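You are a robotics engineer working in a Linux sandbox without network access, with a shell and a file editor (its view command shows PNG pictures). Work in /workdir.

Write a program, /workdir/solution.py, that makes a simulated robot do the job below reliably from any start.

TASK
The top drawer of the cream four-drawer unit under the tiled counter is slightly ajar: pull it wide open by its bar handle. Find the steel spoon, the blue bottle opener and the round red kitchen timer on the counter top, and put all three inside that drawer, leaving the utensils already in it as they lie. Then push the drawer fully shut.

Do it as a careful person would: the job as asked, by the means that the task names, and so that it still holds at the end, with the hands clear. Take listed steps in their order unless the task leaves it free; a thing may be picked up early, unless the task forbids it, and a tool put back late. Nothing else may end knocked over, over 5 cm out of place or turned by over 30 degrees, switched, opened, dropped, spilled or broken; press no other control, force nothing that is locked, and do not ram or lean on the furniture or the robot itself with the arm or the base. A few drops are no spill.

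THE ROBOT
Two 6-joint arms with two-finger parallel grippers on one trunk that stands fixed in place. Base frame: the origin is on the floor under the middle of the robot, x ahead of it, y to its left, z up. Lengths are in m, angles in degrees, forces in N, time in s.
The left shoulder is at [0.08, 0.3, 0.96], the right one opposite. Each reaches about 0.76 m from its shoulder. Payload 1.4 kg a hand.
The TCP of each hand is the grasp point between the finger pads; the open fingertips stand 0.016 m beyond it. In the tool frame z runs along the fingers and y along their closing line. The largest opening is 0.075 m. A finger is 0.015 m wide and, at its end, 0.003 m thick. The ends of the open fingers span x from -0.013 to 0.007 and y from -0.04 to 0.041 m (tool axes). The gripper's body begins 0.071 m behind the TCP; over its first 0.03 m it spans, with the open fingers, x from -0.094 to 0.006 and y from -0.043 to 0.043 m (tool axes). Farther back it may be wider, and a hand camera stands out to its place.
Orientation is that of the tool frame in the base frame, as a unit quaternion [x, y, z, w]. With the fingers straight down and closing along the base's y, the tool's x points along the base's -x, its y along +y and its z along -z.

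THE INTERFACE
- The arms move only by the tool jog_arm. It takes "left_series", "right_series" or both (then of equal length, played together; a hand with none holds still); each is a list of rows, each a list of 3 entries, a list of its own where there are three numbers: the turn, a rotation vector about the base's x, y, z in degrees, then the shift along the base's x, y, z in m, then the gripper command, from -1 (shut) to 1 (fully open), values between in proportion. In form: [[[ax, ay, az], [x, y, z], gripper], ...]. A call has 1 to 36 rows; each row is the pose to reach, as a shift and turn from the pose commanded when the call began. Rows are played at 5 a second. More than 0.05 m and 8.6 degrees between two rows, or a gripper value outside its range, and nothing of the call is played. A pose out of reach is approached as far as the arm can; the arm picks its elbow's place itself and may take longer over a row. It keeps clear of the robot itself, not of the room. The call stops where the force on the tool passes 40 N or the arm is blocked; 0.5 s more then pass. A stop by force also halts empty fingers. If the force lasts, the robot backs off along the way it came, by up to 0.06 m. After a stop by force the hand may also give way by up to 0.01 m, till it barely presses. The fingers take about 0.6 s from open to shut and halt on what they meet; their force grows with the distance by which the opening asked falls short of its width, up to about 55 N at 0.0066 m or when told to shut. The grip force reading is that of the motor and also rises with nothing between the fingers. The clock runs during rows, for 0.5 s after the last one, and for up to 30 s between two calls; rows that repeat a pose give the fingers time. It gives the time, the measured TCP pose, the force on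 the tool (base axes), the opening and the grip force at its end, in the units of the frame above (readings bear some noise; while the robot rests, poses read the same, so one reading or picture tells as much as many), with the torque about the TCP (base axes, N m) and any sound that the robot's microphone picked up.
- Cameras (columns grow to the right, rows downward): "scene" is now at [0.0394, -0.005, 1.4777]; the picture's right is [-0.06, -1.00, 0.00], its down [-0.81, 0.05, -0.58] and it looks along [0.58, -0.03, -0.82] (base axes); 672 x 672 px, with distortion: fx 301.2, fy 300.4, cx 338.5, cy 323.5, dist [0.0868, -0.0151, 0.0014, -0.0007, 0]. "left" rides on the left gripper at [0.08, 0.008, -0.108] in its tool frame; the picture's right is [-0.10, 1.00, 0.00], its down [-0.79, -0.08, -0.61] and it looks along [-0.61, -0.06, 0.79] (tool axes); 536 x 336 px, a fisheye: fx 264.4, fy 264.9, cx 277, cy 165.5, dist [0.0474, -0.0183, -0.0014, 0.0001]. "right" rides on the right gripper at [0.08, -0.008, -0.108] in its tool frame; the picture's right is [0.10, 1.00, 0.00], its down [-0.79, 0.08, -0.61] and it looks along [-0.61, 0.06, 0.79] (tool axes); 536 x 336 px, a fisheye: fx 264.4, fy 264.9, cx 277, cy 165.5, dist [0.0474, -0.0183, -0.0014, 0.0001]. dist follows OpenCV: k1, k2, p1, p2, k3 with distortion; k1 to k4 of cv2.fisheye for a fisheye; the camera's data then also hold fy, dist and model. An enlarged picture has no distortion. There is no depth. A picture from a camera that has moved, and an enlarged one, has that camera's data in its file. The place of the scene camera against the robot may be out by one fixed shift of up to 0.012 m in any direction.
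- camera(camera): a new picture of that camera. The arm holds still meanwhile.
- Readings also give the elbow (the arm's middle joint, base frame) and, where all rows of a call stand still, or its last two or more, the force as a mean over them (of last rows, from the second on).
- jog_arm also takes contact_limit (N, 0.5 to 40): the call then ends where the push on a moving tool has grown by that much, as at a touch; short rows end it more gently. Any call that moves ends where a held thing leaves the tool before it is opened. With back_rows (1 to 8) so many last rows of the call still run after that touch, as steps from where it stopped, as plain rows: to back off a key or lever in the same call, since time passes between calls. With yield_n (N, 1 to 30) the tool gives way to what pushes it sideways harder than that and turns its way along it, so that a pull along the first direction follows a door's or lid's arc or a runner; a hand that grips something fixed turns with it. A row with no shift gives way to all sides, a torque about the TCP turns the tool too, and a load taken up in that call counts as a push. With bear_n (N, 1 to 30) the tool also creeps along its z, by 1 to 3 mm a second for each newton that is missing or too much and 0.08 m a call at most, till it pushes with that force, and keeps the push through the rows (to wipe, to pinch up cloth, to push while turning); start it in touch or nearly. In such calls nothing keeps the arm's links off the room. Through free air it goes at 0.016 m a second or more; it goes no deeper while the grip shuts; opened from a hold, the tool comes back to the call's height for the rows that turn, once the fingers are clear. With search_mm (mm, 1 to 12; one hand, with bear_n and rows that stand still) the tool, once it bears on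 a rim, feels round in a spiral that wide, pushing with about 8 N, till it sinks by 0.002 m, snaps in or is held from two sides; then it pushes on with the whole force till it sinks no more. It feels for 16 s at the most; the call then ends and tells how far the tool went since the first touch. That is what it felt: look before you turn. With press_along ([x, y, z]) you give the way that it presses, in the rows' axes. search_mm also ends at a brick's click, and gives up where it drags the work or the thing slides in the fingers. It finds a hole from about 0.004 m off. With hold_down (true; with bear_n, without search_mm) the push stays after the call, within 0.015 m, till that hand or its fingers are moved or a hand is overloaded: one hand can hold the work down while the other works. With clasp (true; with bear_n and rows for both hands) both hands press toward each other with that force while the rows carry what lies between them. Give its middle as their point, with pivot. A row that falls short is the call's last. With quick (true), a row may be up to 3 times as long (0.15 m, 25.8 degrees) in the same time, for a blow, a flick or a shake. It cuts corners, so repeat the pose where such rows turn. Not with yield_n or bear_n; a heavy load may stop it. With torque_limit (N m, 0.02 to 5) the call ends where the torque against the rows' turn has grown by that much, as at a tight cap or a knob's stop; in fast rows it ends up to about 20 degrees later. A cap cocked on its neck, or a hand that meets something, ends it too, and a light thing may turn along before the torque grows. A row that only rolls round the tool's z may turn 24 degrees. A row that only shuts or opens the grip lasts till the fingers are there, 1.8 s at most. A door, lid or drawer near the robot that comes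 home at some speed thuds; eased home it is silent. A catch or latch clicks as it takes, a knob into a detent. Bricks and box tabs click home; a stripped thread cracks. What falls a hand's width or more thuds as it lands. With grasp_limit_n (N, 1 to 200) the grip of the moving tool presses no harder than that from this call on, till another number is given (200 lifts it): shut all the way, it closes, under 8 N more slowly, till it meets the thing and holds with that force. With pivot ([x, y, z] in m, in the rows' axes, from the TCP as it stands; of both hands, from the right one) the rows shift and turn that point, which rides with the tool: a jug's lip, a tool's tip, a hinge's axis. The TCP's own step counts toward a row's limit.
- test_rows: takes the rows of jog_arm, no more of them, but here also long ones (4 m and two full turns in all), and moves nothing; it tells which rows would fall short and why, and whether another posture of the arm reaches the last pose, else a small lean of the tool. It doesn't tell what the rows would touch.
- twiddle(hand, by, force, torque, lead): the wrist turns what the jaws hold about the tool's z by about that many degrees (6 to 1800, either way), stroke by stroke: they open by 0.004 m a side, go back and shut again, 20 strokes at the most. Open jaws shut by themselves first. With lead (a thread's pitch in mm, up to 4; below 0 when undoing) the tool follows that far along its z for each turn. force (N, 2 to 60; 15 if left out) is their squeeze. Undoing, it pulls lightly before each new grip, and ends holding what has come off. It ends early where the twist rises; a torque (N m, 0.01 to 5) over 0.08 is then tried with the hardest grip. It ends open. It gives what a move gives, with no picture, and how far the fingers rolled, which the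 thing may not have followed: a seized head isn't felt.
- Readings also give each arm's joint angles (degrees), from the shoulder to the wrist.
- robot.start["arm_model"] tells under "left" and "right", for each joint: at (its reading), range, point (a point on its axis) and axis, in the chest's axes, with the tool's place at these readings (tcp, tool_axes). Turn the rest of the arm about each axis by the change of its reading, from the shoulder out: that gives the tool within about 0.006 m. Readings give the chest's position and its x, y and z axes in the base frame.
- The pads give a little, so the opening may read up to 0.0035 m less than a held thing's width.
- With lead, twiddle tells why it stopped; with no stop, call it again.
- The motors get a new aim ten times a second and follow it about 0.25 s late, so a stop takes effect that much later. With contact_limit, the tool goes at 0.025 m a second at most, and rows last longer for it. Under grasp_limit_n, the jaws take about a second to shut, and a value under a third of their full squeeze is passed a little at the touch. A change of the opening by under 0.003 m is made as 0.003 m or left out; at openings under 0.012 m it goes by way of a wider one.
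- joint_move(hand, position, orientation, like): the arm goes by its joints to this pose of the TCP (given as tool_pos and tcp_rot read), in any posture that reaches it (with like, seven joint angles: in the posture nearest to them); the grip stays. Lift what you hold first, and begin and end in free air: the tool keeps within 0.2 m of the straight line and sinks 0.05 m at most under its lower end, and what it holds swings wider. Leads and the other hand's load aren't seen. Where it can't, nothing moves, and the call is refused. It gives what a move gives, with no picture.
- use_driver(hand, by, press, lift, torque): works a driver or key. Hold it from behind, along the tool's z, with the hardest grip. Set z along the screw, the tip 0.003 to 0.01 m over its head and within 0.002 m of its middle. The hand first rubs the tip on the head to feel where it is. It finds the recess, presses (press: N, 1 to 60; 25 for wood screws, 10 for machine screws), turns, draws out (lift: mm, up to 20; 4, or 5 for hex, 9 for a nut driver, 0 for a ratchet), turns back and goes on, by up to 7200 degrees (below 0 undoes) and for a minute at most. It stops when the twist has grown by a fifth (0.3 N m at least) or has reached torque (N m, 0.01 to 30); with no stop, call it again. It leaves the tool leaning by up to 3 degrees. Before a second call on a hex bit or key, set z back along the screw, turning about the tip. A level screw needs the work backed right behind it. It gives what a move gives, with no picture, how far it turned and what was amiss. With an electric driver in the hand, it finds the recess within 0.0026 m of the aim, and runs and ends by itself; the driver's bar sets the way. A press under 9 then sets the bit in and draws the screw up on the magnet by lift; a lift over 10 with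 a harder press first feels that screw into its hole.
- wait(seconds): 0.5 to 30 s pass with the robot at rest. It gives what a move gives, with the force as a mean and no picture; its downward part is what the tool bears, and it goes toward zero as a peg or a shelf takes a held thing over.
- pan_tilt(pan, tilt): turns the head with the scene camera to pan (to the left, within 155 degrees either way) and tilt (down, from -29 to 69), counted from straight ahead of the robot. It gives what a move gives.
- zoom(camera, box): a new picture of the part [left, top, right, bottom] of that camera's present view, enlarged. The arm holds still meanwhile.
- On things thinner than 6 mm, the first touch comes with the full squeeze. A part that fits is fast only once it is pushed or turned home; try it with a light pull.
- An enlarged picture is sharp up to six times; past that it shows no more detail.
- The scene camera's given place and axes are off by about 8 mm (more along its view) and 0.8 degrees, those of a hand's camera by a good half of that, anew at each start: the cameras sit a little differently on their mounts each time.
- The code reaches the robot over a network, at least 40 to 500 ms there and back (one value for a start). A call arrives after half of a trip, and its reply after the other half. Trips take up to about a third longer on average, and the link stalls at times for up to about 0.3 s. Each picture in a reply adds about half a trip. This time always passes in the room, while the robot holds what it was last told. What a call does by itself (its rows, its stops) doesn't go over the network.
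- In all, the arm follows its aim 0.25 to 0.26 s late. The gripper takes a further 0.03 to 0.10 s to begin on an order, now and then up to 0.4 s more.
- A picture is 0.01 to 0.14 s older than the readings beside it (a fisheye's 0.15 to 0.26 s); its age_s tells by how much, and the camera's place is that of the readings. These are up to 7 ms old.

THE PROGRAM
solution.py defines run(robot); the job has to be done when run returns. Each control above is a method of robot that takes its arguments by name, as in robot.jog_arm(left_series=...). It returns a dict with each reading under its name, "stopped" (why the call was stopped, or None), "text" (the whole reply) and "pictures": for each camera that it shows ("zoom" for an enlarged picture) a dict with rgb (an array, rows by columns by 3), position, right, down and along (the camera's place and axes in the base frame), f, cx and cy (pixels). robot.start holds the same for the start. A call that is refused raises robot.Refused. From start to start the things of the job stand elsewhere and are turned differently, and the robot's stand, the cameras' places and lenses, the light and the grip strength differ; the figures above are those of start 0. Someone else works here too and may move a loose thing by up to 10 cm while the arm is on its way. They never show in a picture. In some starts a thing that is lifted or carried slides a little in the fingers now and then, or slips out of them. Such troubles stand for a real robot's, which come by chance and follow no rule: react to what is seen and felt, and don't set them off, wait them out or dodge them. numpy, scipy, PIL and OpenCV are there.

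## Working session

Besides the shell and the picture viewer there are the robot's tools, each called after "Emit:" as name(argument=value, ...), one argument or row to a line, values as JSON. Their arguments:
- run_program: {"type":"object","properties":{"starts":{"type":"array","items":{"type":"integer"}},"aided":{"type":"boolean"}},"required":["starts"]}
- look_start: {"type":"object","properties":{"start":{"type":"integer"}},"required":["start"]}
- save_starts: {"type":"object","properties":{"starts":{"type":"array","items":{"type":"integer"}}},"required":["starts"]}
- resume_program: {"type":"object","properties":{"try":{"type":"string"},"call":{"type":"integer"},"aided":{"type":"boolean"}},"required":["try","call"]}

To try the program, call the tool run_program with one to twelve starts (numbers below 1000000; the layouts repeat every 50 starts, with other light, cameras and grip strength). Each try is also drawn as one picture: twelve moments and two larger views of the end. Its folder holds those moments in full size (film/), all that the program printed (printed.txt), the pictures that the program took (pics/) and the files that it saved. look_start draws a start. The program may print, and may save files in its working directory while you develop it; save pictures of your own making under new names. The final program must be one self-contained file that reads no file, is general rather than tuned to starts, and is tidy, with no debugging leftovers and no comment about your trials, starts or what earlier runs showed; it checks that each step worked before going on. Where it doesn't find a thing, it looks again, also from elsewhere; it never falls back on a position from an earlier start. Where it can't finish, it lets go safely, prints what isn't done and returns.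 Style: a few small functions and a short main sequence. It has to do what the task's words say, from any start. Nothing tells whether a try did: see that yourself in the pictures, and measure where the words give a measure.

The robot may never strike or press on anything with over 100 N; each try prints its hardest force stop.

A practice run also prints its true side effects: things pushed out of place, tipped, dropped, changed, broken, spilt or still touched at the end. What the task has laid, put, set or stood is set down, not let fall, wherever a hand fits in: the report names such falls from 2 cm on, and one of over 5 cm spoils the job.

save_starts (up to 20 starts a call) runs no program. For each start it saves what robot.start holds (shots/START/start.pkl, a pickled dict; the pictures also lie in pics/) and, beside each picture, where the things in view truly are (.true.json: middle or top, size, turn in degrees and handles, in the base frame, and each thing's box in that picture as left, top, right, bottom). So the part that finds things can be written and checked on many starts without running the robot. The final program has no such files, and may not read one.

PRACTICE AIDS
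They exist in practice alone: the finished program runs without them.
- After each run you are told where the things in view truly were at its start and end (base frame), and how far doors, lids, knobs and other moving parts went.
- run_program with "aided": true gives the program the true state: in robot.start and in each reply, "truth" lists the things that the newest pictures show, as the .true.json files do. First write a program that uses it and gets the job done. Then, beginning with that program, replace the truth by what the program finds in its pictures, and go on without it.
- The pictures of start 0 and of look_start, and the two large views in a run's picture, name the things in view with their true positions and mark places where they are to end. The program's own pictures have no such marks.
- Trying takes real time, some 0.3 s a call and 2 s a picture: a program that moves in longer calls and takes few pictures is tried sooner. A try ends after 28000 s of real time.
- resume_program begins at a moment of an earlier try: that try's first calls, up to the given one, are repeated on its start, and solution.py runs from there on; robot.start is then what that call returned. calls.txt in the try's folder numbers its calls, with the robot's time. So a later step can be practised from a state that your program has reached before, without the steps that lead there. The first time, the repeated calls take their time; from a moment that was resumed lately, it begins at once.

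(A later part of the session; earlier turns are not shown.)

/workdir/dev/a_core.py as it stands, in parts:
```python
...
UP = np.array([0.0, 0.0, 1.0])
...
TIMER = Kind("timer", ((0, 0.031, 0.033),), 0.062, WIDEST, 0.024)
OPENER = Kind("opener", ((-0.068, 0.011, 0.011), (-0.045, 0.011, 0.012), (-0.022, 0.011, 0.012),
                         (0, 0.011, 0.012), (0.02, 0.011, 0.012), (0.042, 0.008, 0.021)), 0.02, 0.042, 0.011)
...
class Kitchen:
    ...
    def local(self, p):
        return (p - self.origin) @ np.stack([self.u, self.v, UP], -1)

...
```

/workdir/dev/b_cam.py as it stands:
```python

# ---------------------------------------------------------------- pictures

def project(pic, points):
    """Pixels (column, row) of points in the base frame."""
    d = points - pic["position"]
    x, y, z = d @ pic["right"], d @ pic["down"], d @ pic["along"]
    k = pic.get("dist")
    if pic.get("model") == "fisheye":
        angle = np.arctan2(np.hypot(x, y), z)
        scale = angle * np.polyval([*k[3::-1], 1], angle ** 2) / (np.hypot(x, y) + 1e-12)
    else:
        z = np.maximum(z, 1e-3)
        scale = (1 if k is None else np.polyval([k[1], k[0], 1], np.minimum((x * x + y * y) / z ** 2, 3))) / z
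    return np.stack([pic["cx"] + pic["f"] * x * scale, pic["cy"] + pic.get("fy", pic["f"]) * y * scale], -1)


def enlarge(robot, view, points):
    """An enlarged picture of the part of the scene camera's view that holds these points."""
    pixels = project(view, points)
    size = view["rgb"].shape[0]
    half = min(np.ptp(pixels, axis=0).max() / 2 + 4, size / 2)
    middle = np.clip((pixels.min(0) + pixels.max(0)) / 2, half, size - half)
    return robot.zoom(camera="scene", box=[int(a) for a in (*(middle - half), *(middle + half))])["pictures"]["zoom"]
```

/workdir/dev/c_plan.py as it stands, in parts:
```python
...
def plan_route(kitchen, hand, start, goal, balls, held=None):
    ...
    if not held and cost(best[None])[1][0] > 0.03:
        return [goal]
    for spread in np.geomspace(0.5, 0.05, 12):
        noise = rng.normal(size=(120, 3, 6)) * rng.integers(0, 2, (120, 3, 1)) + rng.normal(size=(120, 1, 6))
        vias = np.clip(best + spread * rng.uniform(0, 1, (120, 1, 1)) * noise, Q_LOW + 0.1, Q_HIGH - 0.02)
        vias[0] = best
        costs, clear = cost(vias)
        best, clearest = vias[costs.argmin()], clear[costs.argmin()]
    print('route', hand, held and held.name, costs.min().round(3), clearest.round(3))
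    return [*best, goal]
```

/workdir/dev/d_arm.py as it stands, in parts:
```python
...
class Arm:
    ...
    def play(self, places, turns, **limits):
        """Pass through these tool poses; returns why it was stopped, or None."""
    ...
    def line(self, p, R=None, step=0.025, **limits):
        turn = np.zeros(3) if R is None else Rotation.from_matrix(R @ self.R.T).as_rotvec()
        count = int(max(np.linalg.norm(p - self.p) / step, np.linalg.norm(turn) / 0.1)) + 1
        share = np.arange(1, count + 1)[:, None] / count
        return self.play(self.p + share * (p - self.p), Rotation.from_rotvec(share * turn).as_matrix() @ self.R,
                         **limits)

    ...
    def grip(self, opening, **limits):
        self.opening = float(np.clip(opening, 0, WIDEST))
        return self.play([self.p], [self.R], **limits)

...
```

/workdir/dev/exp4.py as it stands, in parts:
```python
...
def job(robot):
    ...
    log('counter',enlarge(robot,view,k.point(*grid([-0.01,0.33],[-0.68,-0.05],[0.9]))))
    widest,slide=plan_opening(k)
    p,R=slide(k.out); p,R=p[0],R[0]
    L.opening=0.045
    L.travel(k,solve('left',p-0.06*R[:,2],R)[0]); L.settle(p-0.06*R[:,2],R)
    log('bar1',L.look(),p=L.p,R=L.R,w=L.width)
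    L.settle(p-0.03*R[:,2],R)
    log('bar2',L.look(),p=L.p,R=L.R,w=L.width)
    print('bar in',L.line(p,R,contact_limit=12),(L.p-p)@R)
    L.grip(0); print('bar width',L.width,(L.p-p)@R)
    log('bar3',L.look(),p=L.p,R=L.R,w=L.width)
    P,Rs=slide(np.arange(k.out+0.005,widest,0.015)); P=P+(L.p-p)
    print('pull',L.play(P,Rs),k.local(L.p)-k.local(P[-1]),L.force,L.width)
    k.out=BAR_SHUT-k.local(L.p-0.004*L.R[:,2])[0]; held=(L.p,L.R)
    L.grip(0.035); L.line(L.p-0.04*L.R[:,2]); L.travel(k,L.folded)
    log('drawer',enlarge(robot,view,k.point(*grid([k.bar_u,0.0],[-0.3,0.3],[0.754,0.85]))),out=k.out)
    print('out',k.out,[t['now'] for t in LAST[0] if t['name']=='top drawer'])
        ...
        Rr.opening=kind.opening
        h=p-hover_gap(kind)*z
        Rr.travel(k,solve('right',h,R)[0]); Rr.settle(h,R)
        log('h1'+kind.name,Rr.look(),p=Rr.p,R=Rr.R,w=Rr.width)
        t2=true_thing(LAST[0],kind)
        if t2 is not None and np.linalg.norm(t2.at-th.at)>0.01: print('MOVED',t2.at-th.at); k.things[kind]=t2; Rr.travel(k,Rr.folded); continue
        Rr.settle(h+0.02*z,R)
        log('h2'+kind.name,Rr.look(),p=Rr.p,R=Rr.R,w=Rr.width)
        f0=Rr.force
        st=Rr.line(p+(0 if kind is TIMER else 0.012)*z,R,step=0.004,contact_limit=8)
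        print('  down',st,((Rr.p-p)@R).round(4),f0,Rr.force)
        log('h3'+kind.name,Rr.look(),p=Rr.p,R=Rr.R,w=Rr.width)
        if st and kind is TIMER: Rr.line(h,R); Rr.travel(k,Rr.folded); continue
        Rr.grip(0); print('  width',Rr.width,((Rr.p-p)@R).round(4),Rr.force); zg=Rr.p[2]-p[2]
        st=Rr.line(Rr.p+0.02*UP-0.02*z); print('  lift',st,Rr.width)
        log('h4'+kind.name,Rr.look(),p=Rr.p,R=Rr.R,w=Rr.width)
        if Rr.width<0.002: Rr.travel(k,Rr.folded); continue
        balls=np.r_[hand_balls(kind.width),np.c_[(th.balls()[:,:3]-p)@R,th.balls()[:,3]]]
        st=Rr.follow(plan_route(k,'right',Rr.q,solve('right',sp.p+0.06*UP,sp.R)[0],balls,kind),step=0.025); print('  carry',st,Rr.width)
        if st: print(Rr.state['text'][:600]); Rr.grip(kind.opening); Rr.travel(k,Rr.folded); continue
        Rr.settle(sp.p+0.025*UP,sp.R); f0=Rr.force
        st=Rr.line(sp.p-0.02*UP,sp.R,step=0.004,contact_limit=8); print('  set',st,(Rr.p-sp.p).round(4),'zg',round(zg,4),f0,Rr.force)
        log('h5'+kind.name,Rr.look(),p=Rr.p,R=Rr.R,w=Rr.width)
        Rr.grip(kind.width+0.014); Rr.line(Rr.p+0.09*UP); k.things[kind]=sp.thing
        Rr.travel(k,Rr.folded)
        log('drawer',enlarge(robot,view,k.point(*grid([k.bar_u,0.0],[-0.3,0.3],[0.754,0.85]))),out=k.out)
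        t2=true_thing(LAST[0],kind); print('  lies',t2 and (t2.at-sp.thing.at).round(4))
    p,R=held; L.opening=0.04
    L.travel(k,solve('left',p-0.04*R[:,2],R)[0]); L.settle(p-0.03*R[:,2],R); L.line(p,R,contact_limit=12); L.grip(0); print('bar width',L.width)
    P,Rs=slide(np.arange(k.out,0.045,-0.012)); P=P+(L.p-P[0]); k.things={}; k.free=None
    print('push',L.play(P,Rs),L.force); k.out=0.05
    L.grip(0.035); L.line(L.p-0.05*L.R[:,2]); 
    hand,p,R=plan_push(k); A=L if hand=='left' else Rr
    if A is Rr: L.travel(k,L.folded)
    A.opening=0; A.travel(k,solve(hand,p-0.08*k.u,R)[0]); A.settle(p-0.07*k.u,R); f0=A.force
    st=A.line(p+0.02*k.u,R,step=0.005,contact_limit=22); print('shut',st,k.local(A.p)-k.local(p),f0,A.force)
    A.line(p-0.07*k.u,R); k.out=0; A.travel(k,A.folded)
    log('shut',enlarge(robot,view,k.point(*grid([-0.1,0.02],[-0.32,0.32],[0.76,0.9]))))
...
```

View /workdir/pics/mont.png

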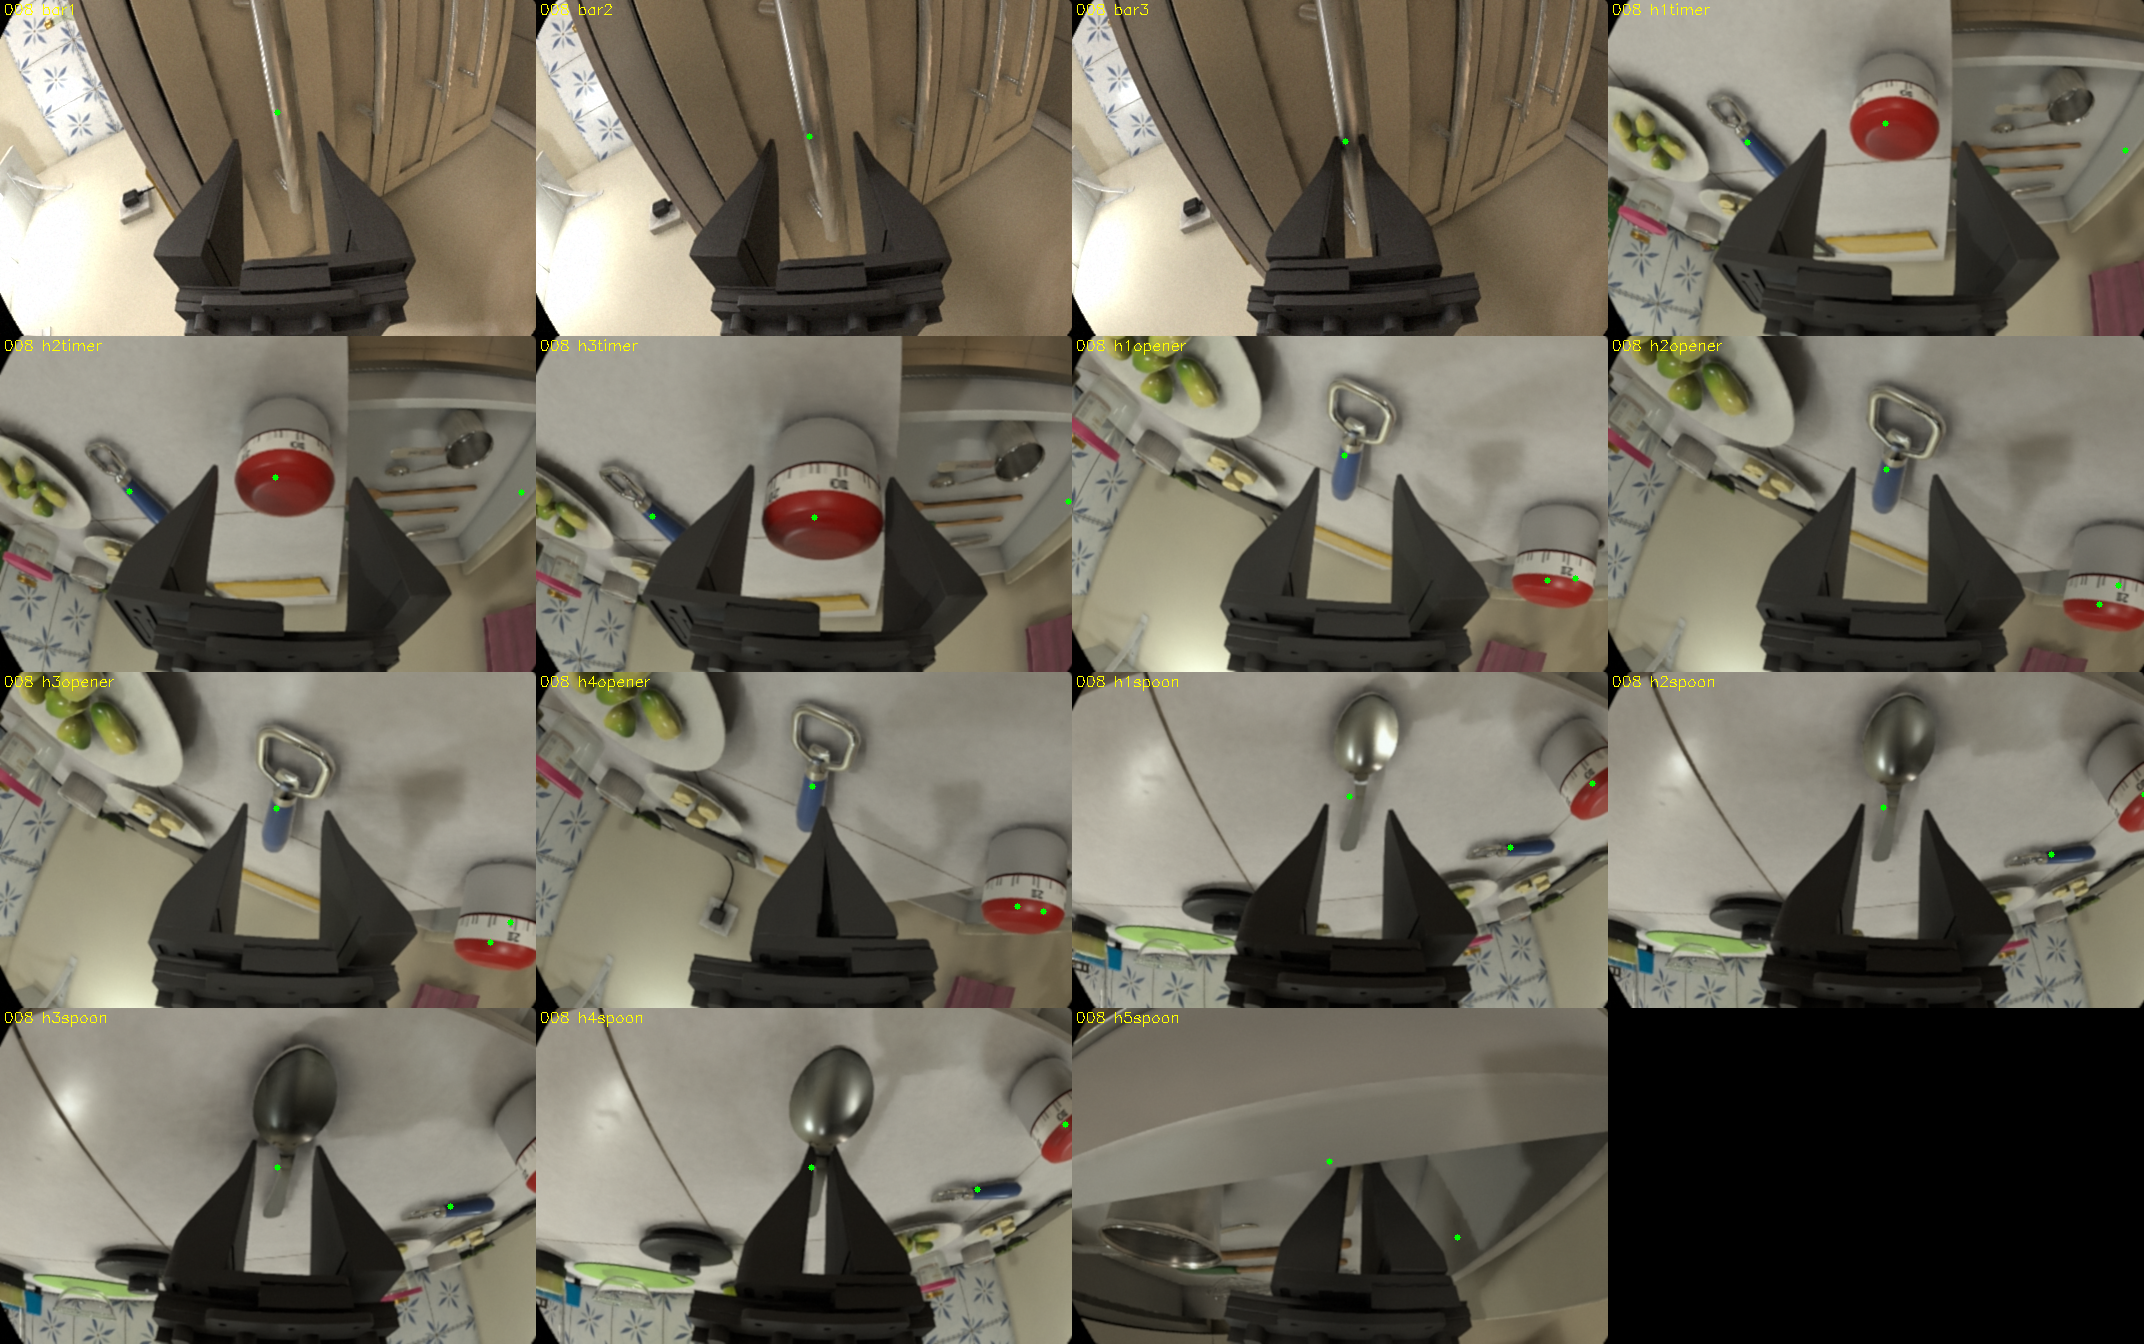

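```bash
cd /workdir; python3 - <<'E'
s=open('dev/exp4.py').read()
s=s.replace("print('bar in',L.line(p,R,contact_limit=12),(L.p-p)@R)","print('bar in',L.line(p,R,step=0.008),(L.p-p)@R)")
s=s.replace("L.line(p,R,contact_limit=12); L.grip(0)","L.line(p,R,step=0.008); L.grip(0)")
s=s.replace("""        st=Rr.line(p+(0 if kind is TIMER else 0.012)*z,R,step=0.004,contact_limit=8)
""","""        if kind is TIMER: st=Rr.line(p,R,step=0.006,contact_limit=20)
        else:
            Rr.line(p-0.012*z,R)
            for i in range(2):
                st=Rr.play([Rr.p]*7,[Rr.R]*7,bear_n=3); print('   bear',st,((Rr.p-p)@R).round(4),Rr.force)
            if kind is OPENER: print(Rr.state['text'][:200].replace('\\n',' '))
""")
s=s.replace("""st=Rr.line(sp.p-0.02*UP,sp.R,step=0.004,contact_limit=8); print('  set',st,(Rr.p-sp.p).round(4),'zg',round(zg,4),f0,Rr.force)""",
"""
        for i in range(2): st=Rr.play([Rr.p]*9,[Rr.R]*9,bear_n=3,press_along=[0,0,-1]); print('  set',st,(Rr.p-sp.p).round(4),'zg',round(zg,4),Rr.force)""").replace("f0=Rr.force\n        \n","f0=Rr.force\n")
s=s.replace("""    st=A.line(p+0.02*k.u,R,step=0.005,contact_limit=22); print('shut',st,k.local(A.p)-k.local(p),f0,A.force)""","""    A.line(p-0.03*k.u,R,step=0.008)
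    for i in range(2): st=A.play([A.p]*10,[A.R]*10,bear_n=12,press_along=k.u.tolist()); print('shut',hand,st,(k.local(A.p)-k.local(p)).round(4),A.force)""")
open('dev/exp4.py','w').write(s)
s=open('dev/c_plan.py').read()
s=s.replace("    print('route'","    if held or clearest<0.01: print('route'")
open('dev/c_plan.py','w').write(s)
E
cat dev/a_core.py dev/b_cam.py dev/c_plan.py dev/d_arm.py dev/truth.py dev/exp4.py > solution.py
```

```text
(no output)
```

Emit:
run_program(
  starts=[4,13],
  aided=true,
)

```text
start 4: the program ran to its end; ended at 170 s after 109 calls; force stops 2, the hardest at 40 N; side effects: none; picture: runs/009_start4/film.png
truly, at the start (base frame, m): top drawer middle [0.86, -0.097, 0.772], slid to 0.05 (shut 0.0, open 0.475); bottle opener middle [0.668, -0.275, 0.912], turned 132.0 degrees; steel spoon middle [0.464, -0.426, 0.908], turned 91.0 degrees; kitchen timer middle [0.615, -0.13, 0.917], turned 79.0 degrees; dial middle [0.615, -0.13, 0.948], turned to 0.0 degrees (shut 0.0, open 355.0); hand towel middle [0.52, 0.588, 1.116], its own corners [[0.406, 0.678, 0.989], [0.609, 0.481, 0.992], [0.626, 0.504, 0.995], [0.43, 0.696, 0.999]], 7% lying open; left cupboard door middle [0.38, -0.367, 0.506], turned to 0.0 degrees (shut 0.0, open 108.0); blender lid middle [0.499, -0.64, 0.922], turned -135.0 degrees
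truly, at the end (base frame, m): top drawer middle [0.896, -0.132, 0.772], slid to 0.0 (shut 0.0, open 0.475); bottle opener middle [0.662, -0.215, 0.911], turned 145.0 degrees; hand towel middle [0.52, 0.588, 1.116], its own corners [[0.406, 0.678, 0.989], [0.609, 0.481, 0.992], [0.626, 0.504, 0.995], [0.43, 0.696, 0.999]], 7% lying open; blender lid middle [0.499, -0.64, 0.922], turned -135.0 degrees
truly, parts that move: top drawer slides from 0 (shut) to 475 (open) mm: 50 at the start, 0 to 435.4 on the way, 0 at the end; dial turns from 0 (shut) to 355 (open) degrees: 0 at the start, 0 to 0 on the way, 0 at the end; left cupboard door turns from 0 (shut) to 108 (open) degrees: 0 at the start, 0 to 0 on the way, 0 at the end; second drawer slides from 0 (shut) to 475 (open) mm: 0 at the start, 0 to 0 on the way, 0 at the end; kitchen scale tare button slides from 0 (shut) to 2 (open) mm: -0 at the start, -0 to -0 on the way, -0 at the end; third drawer slides from 0 (shut) to 475 (open) mm: 0 at the start, 0 to 0 on the way, 0 at the end
2] [-4.1 -1.9  0.7]
  lift None 0.0612
route right timer 0.11 0.013
  carry None 0.0608
  set None [0.0025 0.0041 0.0106] zg 0.0018 [-2.9 -3.4  3. ]
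  set None [0.0062 0.0089 0.0106] zg 0.0018 [-3.5 -3.5  3.1]
  lies [0.0088 0.005  0.    ]
opener tilt,lean [35. 15.] [0.018 0.016 0.086 0.    0.   ]
   bear None [-0.0017  0.002  -0.0003] [-15.3  -1.6  -1.5]
   bear None [-0.003   0.0044  0.0017] [-7.9  0.4  2.5]
clock: 85.9 left_tool_pos: [0.2228, 0.302, 1.0363] left_tcp_rot: [0.002, 0.965, -0.003, 0.261] left_contact_force: [0.4, -0.2, 0.0] left_mean force: [0.4, 0.11, -0.41] left_wrist_torque: [-0.05, -0.03
  down None [-0.003   0.0044  0.0017] [-7.8 -0.2 -1.5] [-7.9  0.4  2.5]
  width 0.0144 [-0.0064  0.0054  0.0035] [-8.2  0.4  1.8]
  lift None 0.0144
route right opener 0.279 0.002
  carry stopped in row 5 (right hand): the held thing left the tool; the commanded pose is now the measured one 0.0
clock: 90.7
left_tool_pos: [0.2228, 0.3019, 1.0363]
left_tcp_rot: [0.002, 0.965, -0.004, 0.26]
left_contact_force: [0.4, 0.6, -0.2]
left_wrist_torque: [0.02, 0.0, -0.01]
left_width: 0.0353
left_finger_force: 0.0
left_joint angles: [-1.6, -40.0, 0.0, 119.5, 70.3, 88.8, -1.5]
left_elbow: [-0.09, 0.2962, 1.1621]
right_tool_pos: [0.6335, -0.1849, 0.9611]
right_tcp_rot: [0.286, 0.906, 0.044, 0.31]
right_contact_force: [-1.4, -1.0, -0.4]
right_wrist_torque: [0.01, 0.05, 0.06]
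right_width: 0.0
right_finger_force: 42.0
right_joint angles: [12.0, 51.9, 0.0, 39.1, 54.5, 102.5, 43.1]
right_elbow: [0.2831
spoon tilt,lean [25.  0.] [0.009 0.015 0.042 0.    0.   ]
   bear None [-0.002   0.001  -0.0002] [2.6 0.1 3.5]
   bear None [-0.0021  0.0011  0.0001] [4.9 0.5 4.6]
  down None [-0.0021  0.0011  0.0001] [ 5.9 -0.2  0.6] [4.9 0.5 4.6]
  width 0.0076 [-0.0038  0.0056  0.0013] [ 4.4 -0.2  3.9]
  lift None 0.0076
route right spoon 0.423 0.01
  carry None 0.0076
  set None [0.0014 0.0046 0.0086] zg 0.0005 [ 0.2 -0.6  5.8]
  set None [0.0015 0.0045 0.0084] zg 0.0005 [-0.7  0.   5.3]
  lies [ 0.0087 -0.0019  0.    ]
bar width 0.0106
push None [-12.    3.7   5. ]
shut left stopped in row 10 (left hand): the force on the tool passed its limit at 40 N (the readings are from after the stop); the commanded pose is now the measured one [-0.0201 -0.005  -0.0161] [-0.8 -0.6 -0.6]
shut left stopped in row 8 (left hand): the force on the tool passed its limit at 40 N (the readings are from after the stop); the commanded pose is now the measured one [-0.0198 -0.0039 -0.0157] [ 0.6  0.7 -0.2]

start 13: the program ran to its end; ended at 169 s after 103 calls; force stops 0; side effects: none; picture: runs/009_start13/film.png
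truly, at the start (base frame, m): top drawer middle [0.86, -0.167, 0.772], slid to 0.05 (shut 0.0, open 0.475); bottle opener middle [0.595, -0.412, 0.912], turned -54.0 degrees; steel spoon middle [0.428, -0.448, 0.908], turned -14.0 degrees; kitchen timer middle [0.577, -0.219, 0.917], turned 174.0 degrees; dial middle [0.577, -0.219, 0.948], turned to 0.0 degrees (shut 0.0, open 355.0); hand towel middle [0.52, 0.518, 1.116], its own corners [[0.406, 0.607, 0.989], [0.609, 0.411, 0.992], [0.626, 0.433, 0.995], [0.43, 0.625, 0.999]], 7% lying open; left cupboard door middle [0.38, -0.438, 0.506], turned to 0.0 degrees (shut 0.0, open 108.0)
truly, at the end (base frame, m): top drawer middle [0.896, -0.203, 0.772], slid to 0.0 (shut 0.0, open 0.475); bottle opener middle [0.546, -0.346, 0.912], turned -54.0 degrees; hand towel middle [0.52, 0.518, 1.116], its own corners [[0.406, 0.607, 0.989], [0.609, 0.411, 0.992], [0.626, 0.433, 0.995], [0.43, 0.625, 0.999]], 7% lying open
truly, parts that move: top drawer slides from 0 (shut) to 475 (open) mm: 50 at the start, -0 to 433.2 on the way, 0 at the end; dial turns from 0 (shut) to 355 (open) degrees: 0 at the start, 0 to 0 on the way, 0 at the end; left cupboard door turns from 0 (shut) to 108 (open) degrees: 0 at the start, 0 to 0 on the way, 0 at the end; second drawer slides from 0 (shut) to 475 (open) mm: 0 at the start, 0 to 0 on the way, 0 at the end; kitchen scale tare button slides from 0 (shut) to 2 (open) mm: -0 at the start, -0 to -0 on the way, -0 at the end; third drawer slides from 0 (shut) to 475 (open) mm: 0 at the start, 0 to 0 on the way, 0 at the end
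slide 0.46 [1] [0.] [10. 59. 60.] 0.022 0.038
bar in None [-0.00129424 -0.00026395 -0.00075265]
bar width 0.0118 [-0.00135254  0.00191107 -0.00067608]
pull None [0.00938474 0.00021213 0.00044911] [ 3.9 -4.3 -0.2] 0.0118
out 0.43742483989898545 [0.4332]
timer tilt,lean [24.  0.] [0.021 0.012 0.013 5.    0.   ]
  down None [-0.0009  0.     -0.0019] [-10.1  -0.5  -2.1] [-1.2 -1.3  0.7]
  width 0.0608 [-0.0019 -0.0001 -0.0009] [ 2.1 -0.1  2.8]
  lift None 0.0608
route right timer 0.11 0.016
  carry None 0.0608
  set None [ 0.0007 -0.0001  0.0064] zg 0.0016 [1.3 1.3 2.6]
  set None [0.0008 0.0002 0.0061] zg 0.0016 [0.1 1.  4.4]
  lies [-0.0019  0.0006  0.    ]
opener tilt,lean [20. 15.] [0.012 0.017 0.065 0.    0.   ]
MOVED [-0.049  0.066  0.   ]
spoon tilt,lean [ 20. -10.] [0.013 0.011 0.015 0.    0.   ]
   bear None [ 0.0016 -0.0016 -0.0006] [-0.3  1.4  4.8]
   bear None [ 0.0015 -0.0017 -0.0004] [-1.   0.8  6. ]
  down None [ 0.0015 -0.0017 -0.0004] [ 0.2 -0.5  0.7] [-1.   0.8  6. ]
  width 0.007 [-0.0012 -0.0003  0.0021] [-0.7  1.3  4.5]
  lift None 0.007
route right spoon 0.58 0.012
  carry None 0.007
  set None [0.0024 0.0007 0.0007] zg -0.0015 [-4.2 -2.9  1.6]
  set None [ 0.0033  0.0016 -0.0005] zg -0.0015 [0.9 0.5 3.9]
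  lies [0.0019 0.0012 0.    ]
bar width 0.0118
push None [-13.3   5.5   3.7]
shut right None [-0.0131  0.0012  0.0034] [-11.5   1.3   4.1]
shut right None [-0.0124  0.0012  0.0031] [-15.    3.4   5.9]
```

```bash
cd /workdir; ls; ls dev runs; cat dev/a_core.py dev/b_cam.py
```

```text
dev
mont.py
pics
runs
shots
solution.py
start0
tab.py
tab2.py
tab3.py
dev:
a_core.py
b_cam.py
c_plan.py
d_arm.py
exp1.py
exp2.py
exp3.py
exp4.py
geo1.py
geo2.py
kin.py
off1.py
show.py
truth.py

runs:
002_start1
004_start2
005_start2
006_start2
007_start0
008_start0
009_start13
009_start4
"""Open the top drawer, put the timer, the opener and the spoon in it, and shut it again."""
from dataclasses import dataclass

import cv2
import numpy as np
from scipy import ndimage
from scipy.spatial.transform import Rotation

UP = np.array([0.0, 0.0, 1.0])

# The arms: mounts, link lengths, joint ranges and the gripper's opening.
MOUNT = {"left": np.array([0.06, 0.3, 0.96]), "right": np.array([0.06, -0.3, 0.96])}
SHOULDER, UPPER, FORE, WRIST, HAND, CRANK = 0.02, 0.264, 0.2522, 0.0742, 0.166, 0.0445
STRAIGHT = np.radians(13.77)
Q_LOW = np.radians([-140, -80, 13.77, -86, -80, -115])
Q_HIGH = np.radians([140, 115, 172, 86, 80, 115])
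WIDEST = 0.075

# The furniture: heights, and sizes measured from the middle of the drawer's bar.
COUNTER, FLOOR, RIM, PANEL_TOP, BAR = 0.9, 0.754, 0.82, 0.852, 0.789
BAR_SHUT, BAR_LENGTH, TRAVEL = 0.008, 0.195, 0.475
PANEL, FRONT, BACK, SIDE, WALL = 0.048, 0.068, 0.554, 0.255, 0.293


class Trouble(Exception):
    """A step did not work."""


# ---------------------------------------------------------------- geometry

def unit(v):
    return v / np.linalg.norm(v, axis=-1, keepdims=True)


def heading(yaw):
    return np.stack([np.cos(yaw), np.sin(yaw), np.zeros_like(yaw)], -1)


def grid(*axes):
    """Every combination of the given values, as one flat array for each."""
    return [a.ravel() for a in np.meshgrid(*axes, indexing="ij")]


def degrees(first, last, step):
    return np.radians(np.arange(first, last + 0.1, step))


def orient(yaw, tilt, lean):
    """Fingers down and closing across yaw, then swung towards yaw by tilt and to its left by lean."""
    angles = np.stack(np.broadcast_arrays(yaw, lean, np.pi - tilt), -1)
    return Rotation.from_euler("ZXY", angles).as_matrix()


def solve(hand, p, R):
    """Joint angles for tool poses, and the reach to spare there (below 0: not reachable)."""
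    x, z = R[..., 0], R[..., 2]
    w = p - HAND * z - CRANK * x - MOUNT[hand]
    yaw = np.arctan2(w[..., 1], w[..., 0])
    out, left = heading(yaw), heading(yaw + np.pi / 2)
    pitch = np.arctan2((z * out).sum(-1), z[..., 2]) % (2 * np.pi)
    r = np.hypot(w[..., 0], w[..., 1]) - SHOULDER - WRIST * np.sin(pitch)
    h = w[..., 2] - WRIST * np.cos(pitch)
    span = np.hypot(r, h)
    bend = np.arccos(np.clip((span ** 2 - UPPER ** 2 - FORE ** 2) / (2 * UPPER * FORE), -1, 1))
    lift = np.arctan2(r, h) - np.arctan2(FORE * np.sin(bend), UPPER + FORE * np.cos(bend))
    level = np.cos(pitch)[..., None] * out - np.sin(pitch)[..., None] * UP
    roll = np.arctan2((np.cross(level, x) * z).sum(-1), (level * x).sum(-1))
    side = np.arcsin(np.clip((z * left).sum(-1), -1, 1))
    q = np.stack([yaw, lift, bend + STRAIGHT, pitch - lift - bend - STRAIGHT, side, roll], -1)
    room = np.minimum(q - Q_LOW, Q_HIGH - q).min(-1)
    return q, np.minimum(UPPER + FORE - span, 0.1 * room)


def forward(hand, q):
    """Tool poses for joint angles, and points along the arm's links."""
    yaw, lift, elbow, wrist, side, roll = np.moveaxis(q[..., None], -2, 0)
    out, left = heading(yaw[..., 0]), heading(yaw[..., 0] + np.pi / 2)

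    def way(pitch):
        return np.sin(pitch) * out + np.cos(pitch) * UP

    pitch = lift + elbow + wrist
    a = MOUNT[hand] + SHOULDER * out
    b = a + UPPER * way(lift)
    c = b + FORE * way(lift + elbow - STRAIGHT)
    d = c + WRIST * way(pitch)
    z, level = np.cos(side) * way(pitch) + np.sin(side) * left, way(pitch + np.pi / 2)
    x = np.cos(roll) * level + np.sin(roll) * np.cross(z, level)
    links = np.stack([b, (2 * b + c) / 3, (b + 2 * c) / 3, c, d, d - 0.055 * level], -2)
    return d + HAND * z + CRANK * x, np.stack([x, np.cross(z, x), z], -1), links


def hand_balls(width):
    """The gripper but for its fingertips, as balls (x, y, z, radius) in the tool frame."""
    half = width / 2
    finger = [(-0.002, half + 0.004, -0.012, 0.007), (-0.027, half + 0.004, -0.014, 0.007),
              (-0.007, half + 0.016, -0.046, 0.014), (-0.045, half + 0.016, -0.046, 0.014),
              (-0.082, half + 0.016, -0.05, 0.014), (-0.005, 0.034, -0.068, 0.012),
              (-0.083, 0.034, -0.068, 0.012)]
    body = [(-0.045, 0, -0.095, 0.036), (-0.045, 0, -0.135, 0.031), (0.015, 0, -0.115, 0.008),
            (0.045, 0, -0.115, 0.008), (0.084, 0, -0.113, 0.018)]
    return np.array(finger + [(x, -y, z, r) for x, y, z, r in finger] + body)


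def tip_drop(R, width):
    """How far the lowest corner of the fingertips lies under the TCP."""
    corners = np.array(grid([-0.009, 0.005], [-width / 2 - 0.002, width / 2 + 0.002], [0.016]))
    return -(R[..., 2, :] @ corners).min(-1)


# ---------------------------------------------------------------- the room

@dataclass(frozen=True)
class Kind:
    name: str
    balls: tuple  # its shape as (along, height, radius), from where it is gripped
    width: float  # between the fingers
    opening: float
    grip_height: float


TIMER = Kind("timer", ((0, 0.031, 0.033),), 0.062, WIDEST, 0.024)
OPENER = Kind("opener", ((-0.068, 0.011, 0.011), (-0.045, 0.011, 0.012), (-0.022, 0.011, 0.012),
                         (0, 0.011, 0.012), (0.02, 0.011, 0.012), (0.042, 0.008, 0.021)), 0.02, 0.042, 0.011)
SPOON = Kind("spoon", ((-0.088, 0.008, 0.009), (-0.066, 0.008, 0.009), (-0.044, 0.008, 0.008),
                       (-0.022, 0.008, 0.008), (0, 0.008, 0.008), (0.032, 0.008, 0.017),
                       (0.056, 0.008, 0.018)), 0.007, 0.032, 0.011)


@dataclass
class Thing:
    kind: Kind
    at: np.ndarray  # on the surface, under where it is gripped
    yaw: float  # from its handle to its head

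    def balls(self):
        return np.array([[*(self.at + a * heading(self.yaw) + h * UP), r] for a, h, r in self.kind.balls])


class Kitchen:
    """The furniture's frame: u into the counter from its edge, v to the left from the drawer's middle."""
    CELL = 0.002

    def __init__(self, origin, yaw, out):
        self.origin, self.yaw, self.out = origin, yaw, out
        self.u, self.v = heading(yaw), heading(yaw + np.pi / 2)
        self.things = {}
        self.free = None  # over the drawer's floor: the distance to anything, and to anything tall

    def point(self, u, v, z):
        return self.origin + np.multiply.outer(u, self.u) + np.multiply.outer(v, self.v) + np.multiply.outer(z, UP)

    def local(self, p):
        return (p - self.origin) @ np.stack([self.u, self.v, UP], -1)

    @property
    def bar_u(self):
        return BAR_SHUT - self.out

    def free_floor(self, p):
        """The distance from points, seen from above, to what lies in the drawer."""
        u, v, _ = np.moveaxis(self.local(p), -1, 0)
        rows = np.clip(((u - self.bar_u - FRONT) / self.CELL).astype(int), 0, self.free.shape[0] - 1)
        cols = np.clip(((v + SIDE) / self.CELL).astype(int), 0, self.free.shape[1] - 1)
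        return np.moveaxis(self.free[rows, cols], -1, 0)

    def distance(self, p, out=None, ignore=None):
        """The distance from points to the furniture, the loose things and the robot's own stand."""
        u, v, z = np.moveaxis(self.local(p).astype(np.float32), -1, 0)
        x, y = p[..., 0], np.abs(p[..., 1])
        inside = u - BAR_SHUT + (self.out if out is None else out)
        wide = np.abs(v)

        def box(*gaps):
            worst = np.maximum.reduce(gaps)
            return np.where(worst < 0, worst, np.sqrt(sum(np.maximum(g, 0) ** 2 for g in gaps)))

        found = [box(-u, z - COUNTER, COUNTER - 0.038 - z), box(BAR_SHUT + PANEL - u, z - COUNTER),
                 WALL - v - 0.08 * (z > COUNTER + 0.04),
                 box(PANEL - inside, inside - FRONT, wide - SIDE - 0.03, z - PANEL_TOP, FLOOR - 0.04 - z),
                 box(FRONT - inside, np.abs(wide - SIDE - 0.007) - 0.007, z - RIM, FLOOR - 0.04 - z),
                 box(FRONT - inside, wide - SIDE, z - FLOOR, FLOOR - 0.04 - z),
                 box(x - 0.155, y - 0.4, z - 0.895, 0.86 - z), np.hypot(x + 0.03, y) - 0.11]
        if self.free is not None:
            found += [box(gap, z - FLOOR - height, FRONT - inside, wide - SIDE)
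                      for gap, height in zip(self.free_floor(p), (0.026, 0.056))]
        for kind, thing in self.things.items():
            if kind is not ignore:
                found += [np.linalg.norm(p - ball[:3], axis=-1) - ball[3] for ball in thing.balls()]
        return np.minimum.reduce(found)

    def clearance(self, hand, q, balls, **options):
        """How far the arm, with these balls on its tool, keeps from everything at joint angles q."""
        p, R, links = forward(hand, q)
        points = np.concatenate([p[..., None, :] + balls[:, :3] @ np.swapaxes(R, -1, -2), links], -2)
        radii = np.r_[balls[:, 3], np.full(links.shape[-2], 0.04)]
        return (self.distance(points, **options) - radii).min(-1)


# ---------------------------------------------------------------- pictures

def project(pic, points):
    """Pixels (column, row) of points in the base frame."""
    d = points - pic["position"]
    x, y, z = d @ pic["right"], d @ pic["down"], d @ pic["along"]
    k = pic.get("dist")
    if pic.get("model") == "fisheye":
        angle = np.arctan2(np.hypot(x, y), z)
        scale = angle * np.polyval([*k[3::-1], 1], angle ** 2) / (np.hypot(x, y) + 1e-12)
    else:
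        z = np.maximum(z, 1e-3)
        scale = (1 if k is None else np.polyval([k[1], k[0], 1], np.minimum((x * x + y * y) / z ** 2, 3))) / z
    return np.stack([pic["cx"] + pic["f"] * x * scale, pic["cy"] + pic.get("fy", pic["f"]) * y * scale], -1)


def enlarge(robot, view, points):
    """An enlarged picture of the part of the scene camera's view that holds these points."""
    pixels = project(view, points)
    size = view["rgb"].shape[0]
    half = min(np.ptp(pixels, axis=0).max() / 2 + 4, size / 2)
    middle = np.clip((pixels.min(0) + pixels.max(0)) / 2, half, size - half)
    return robot.zoom(camera="scene", box=[int(a) for a in (*(middle - half), *(middle + half))])["pictures"]["zoom"]
```

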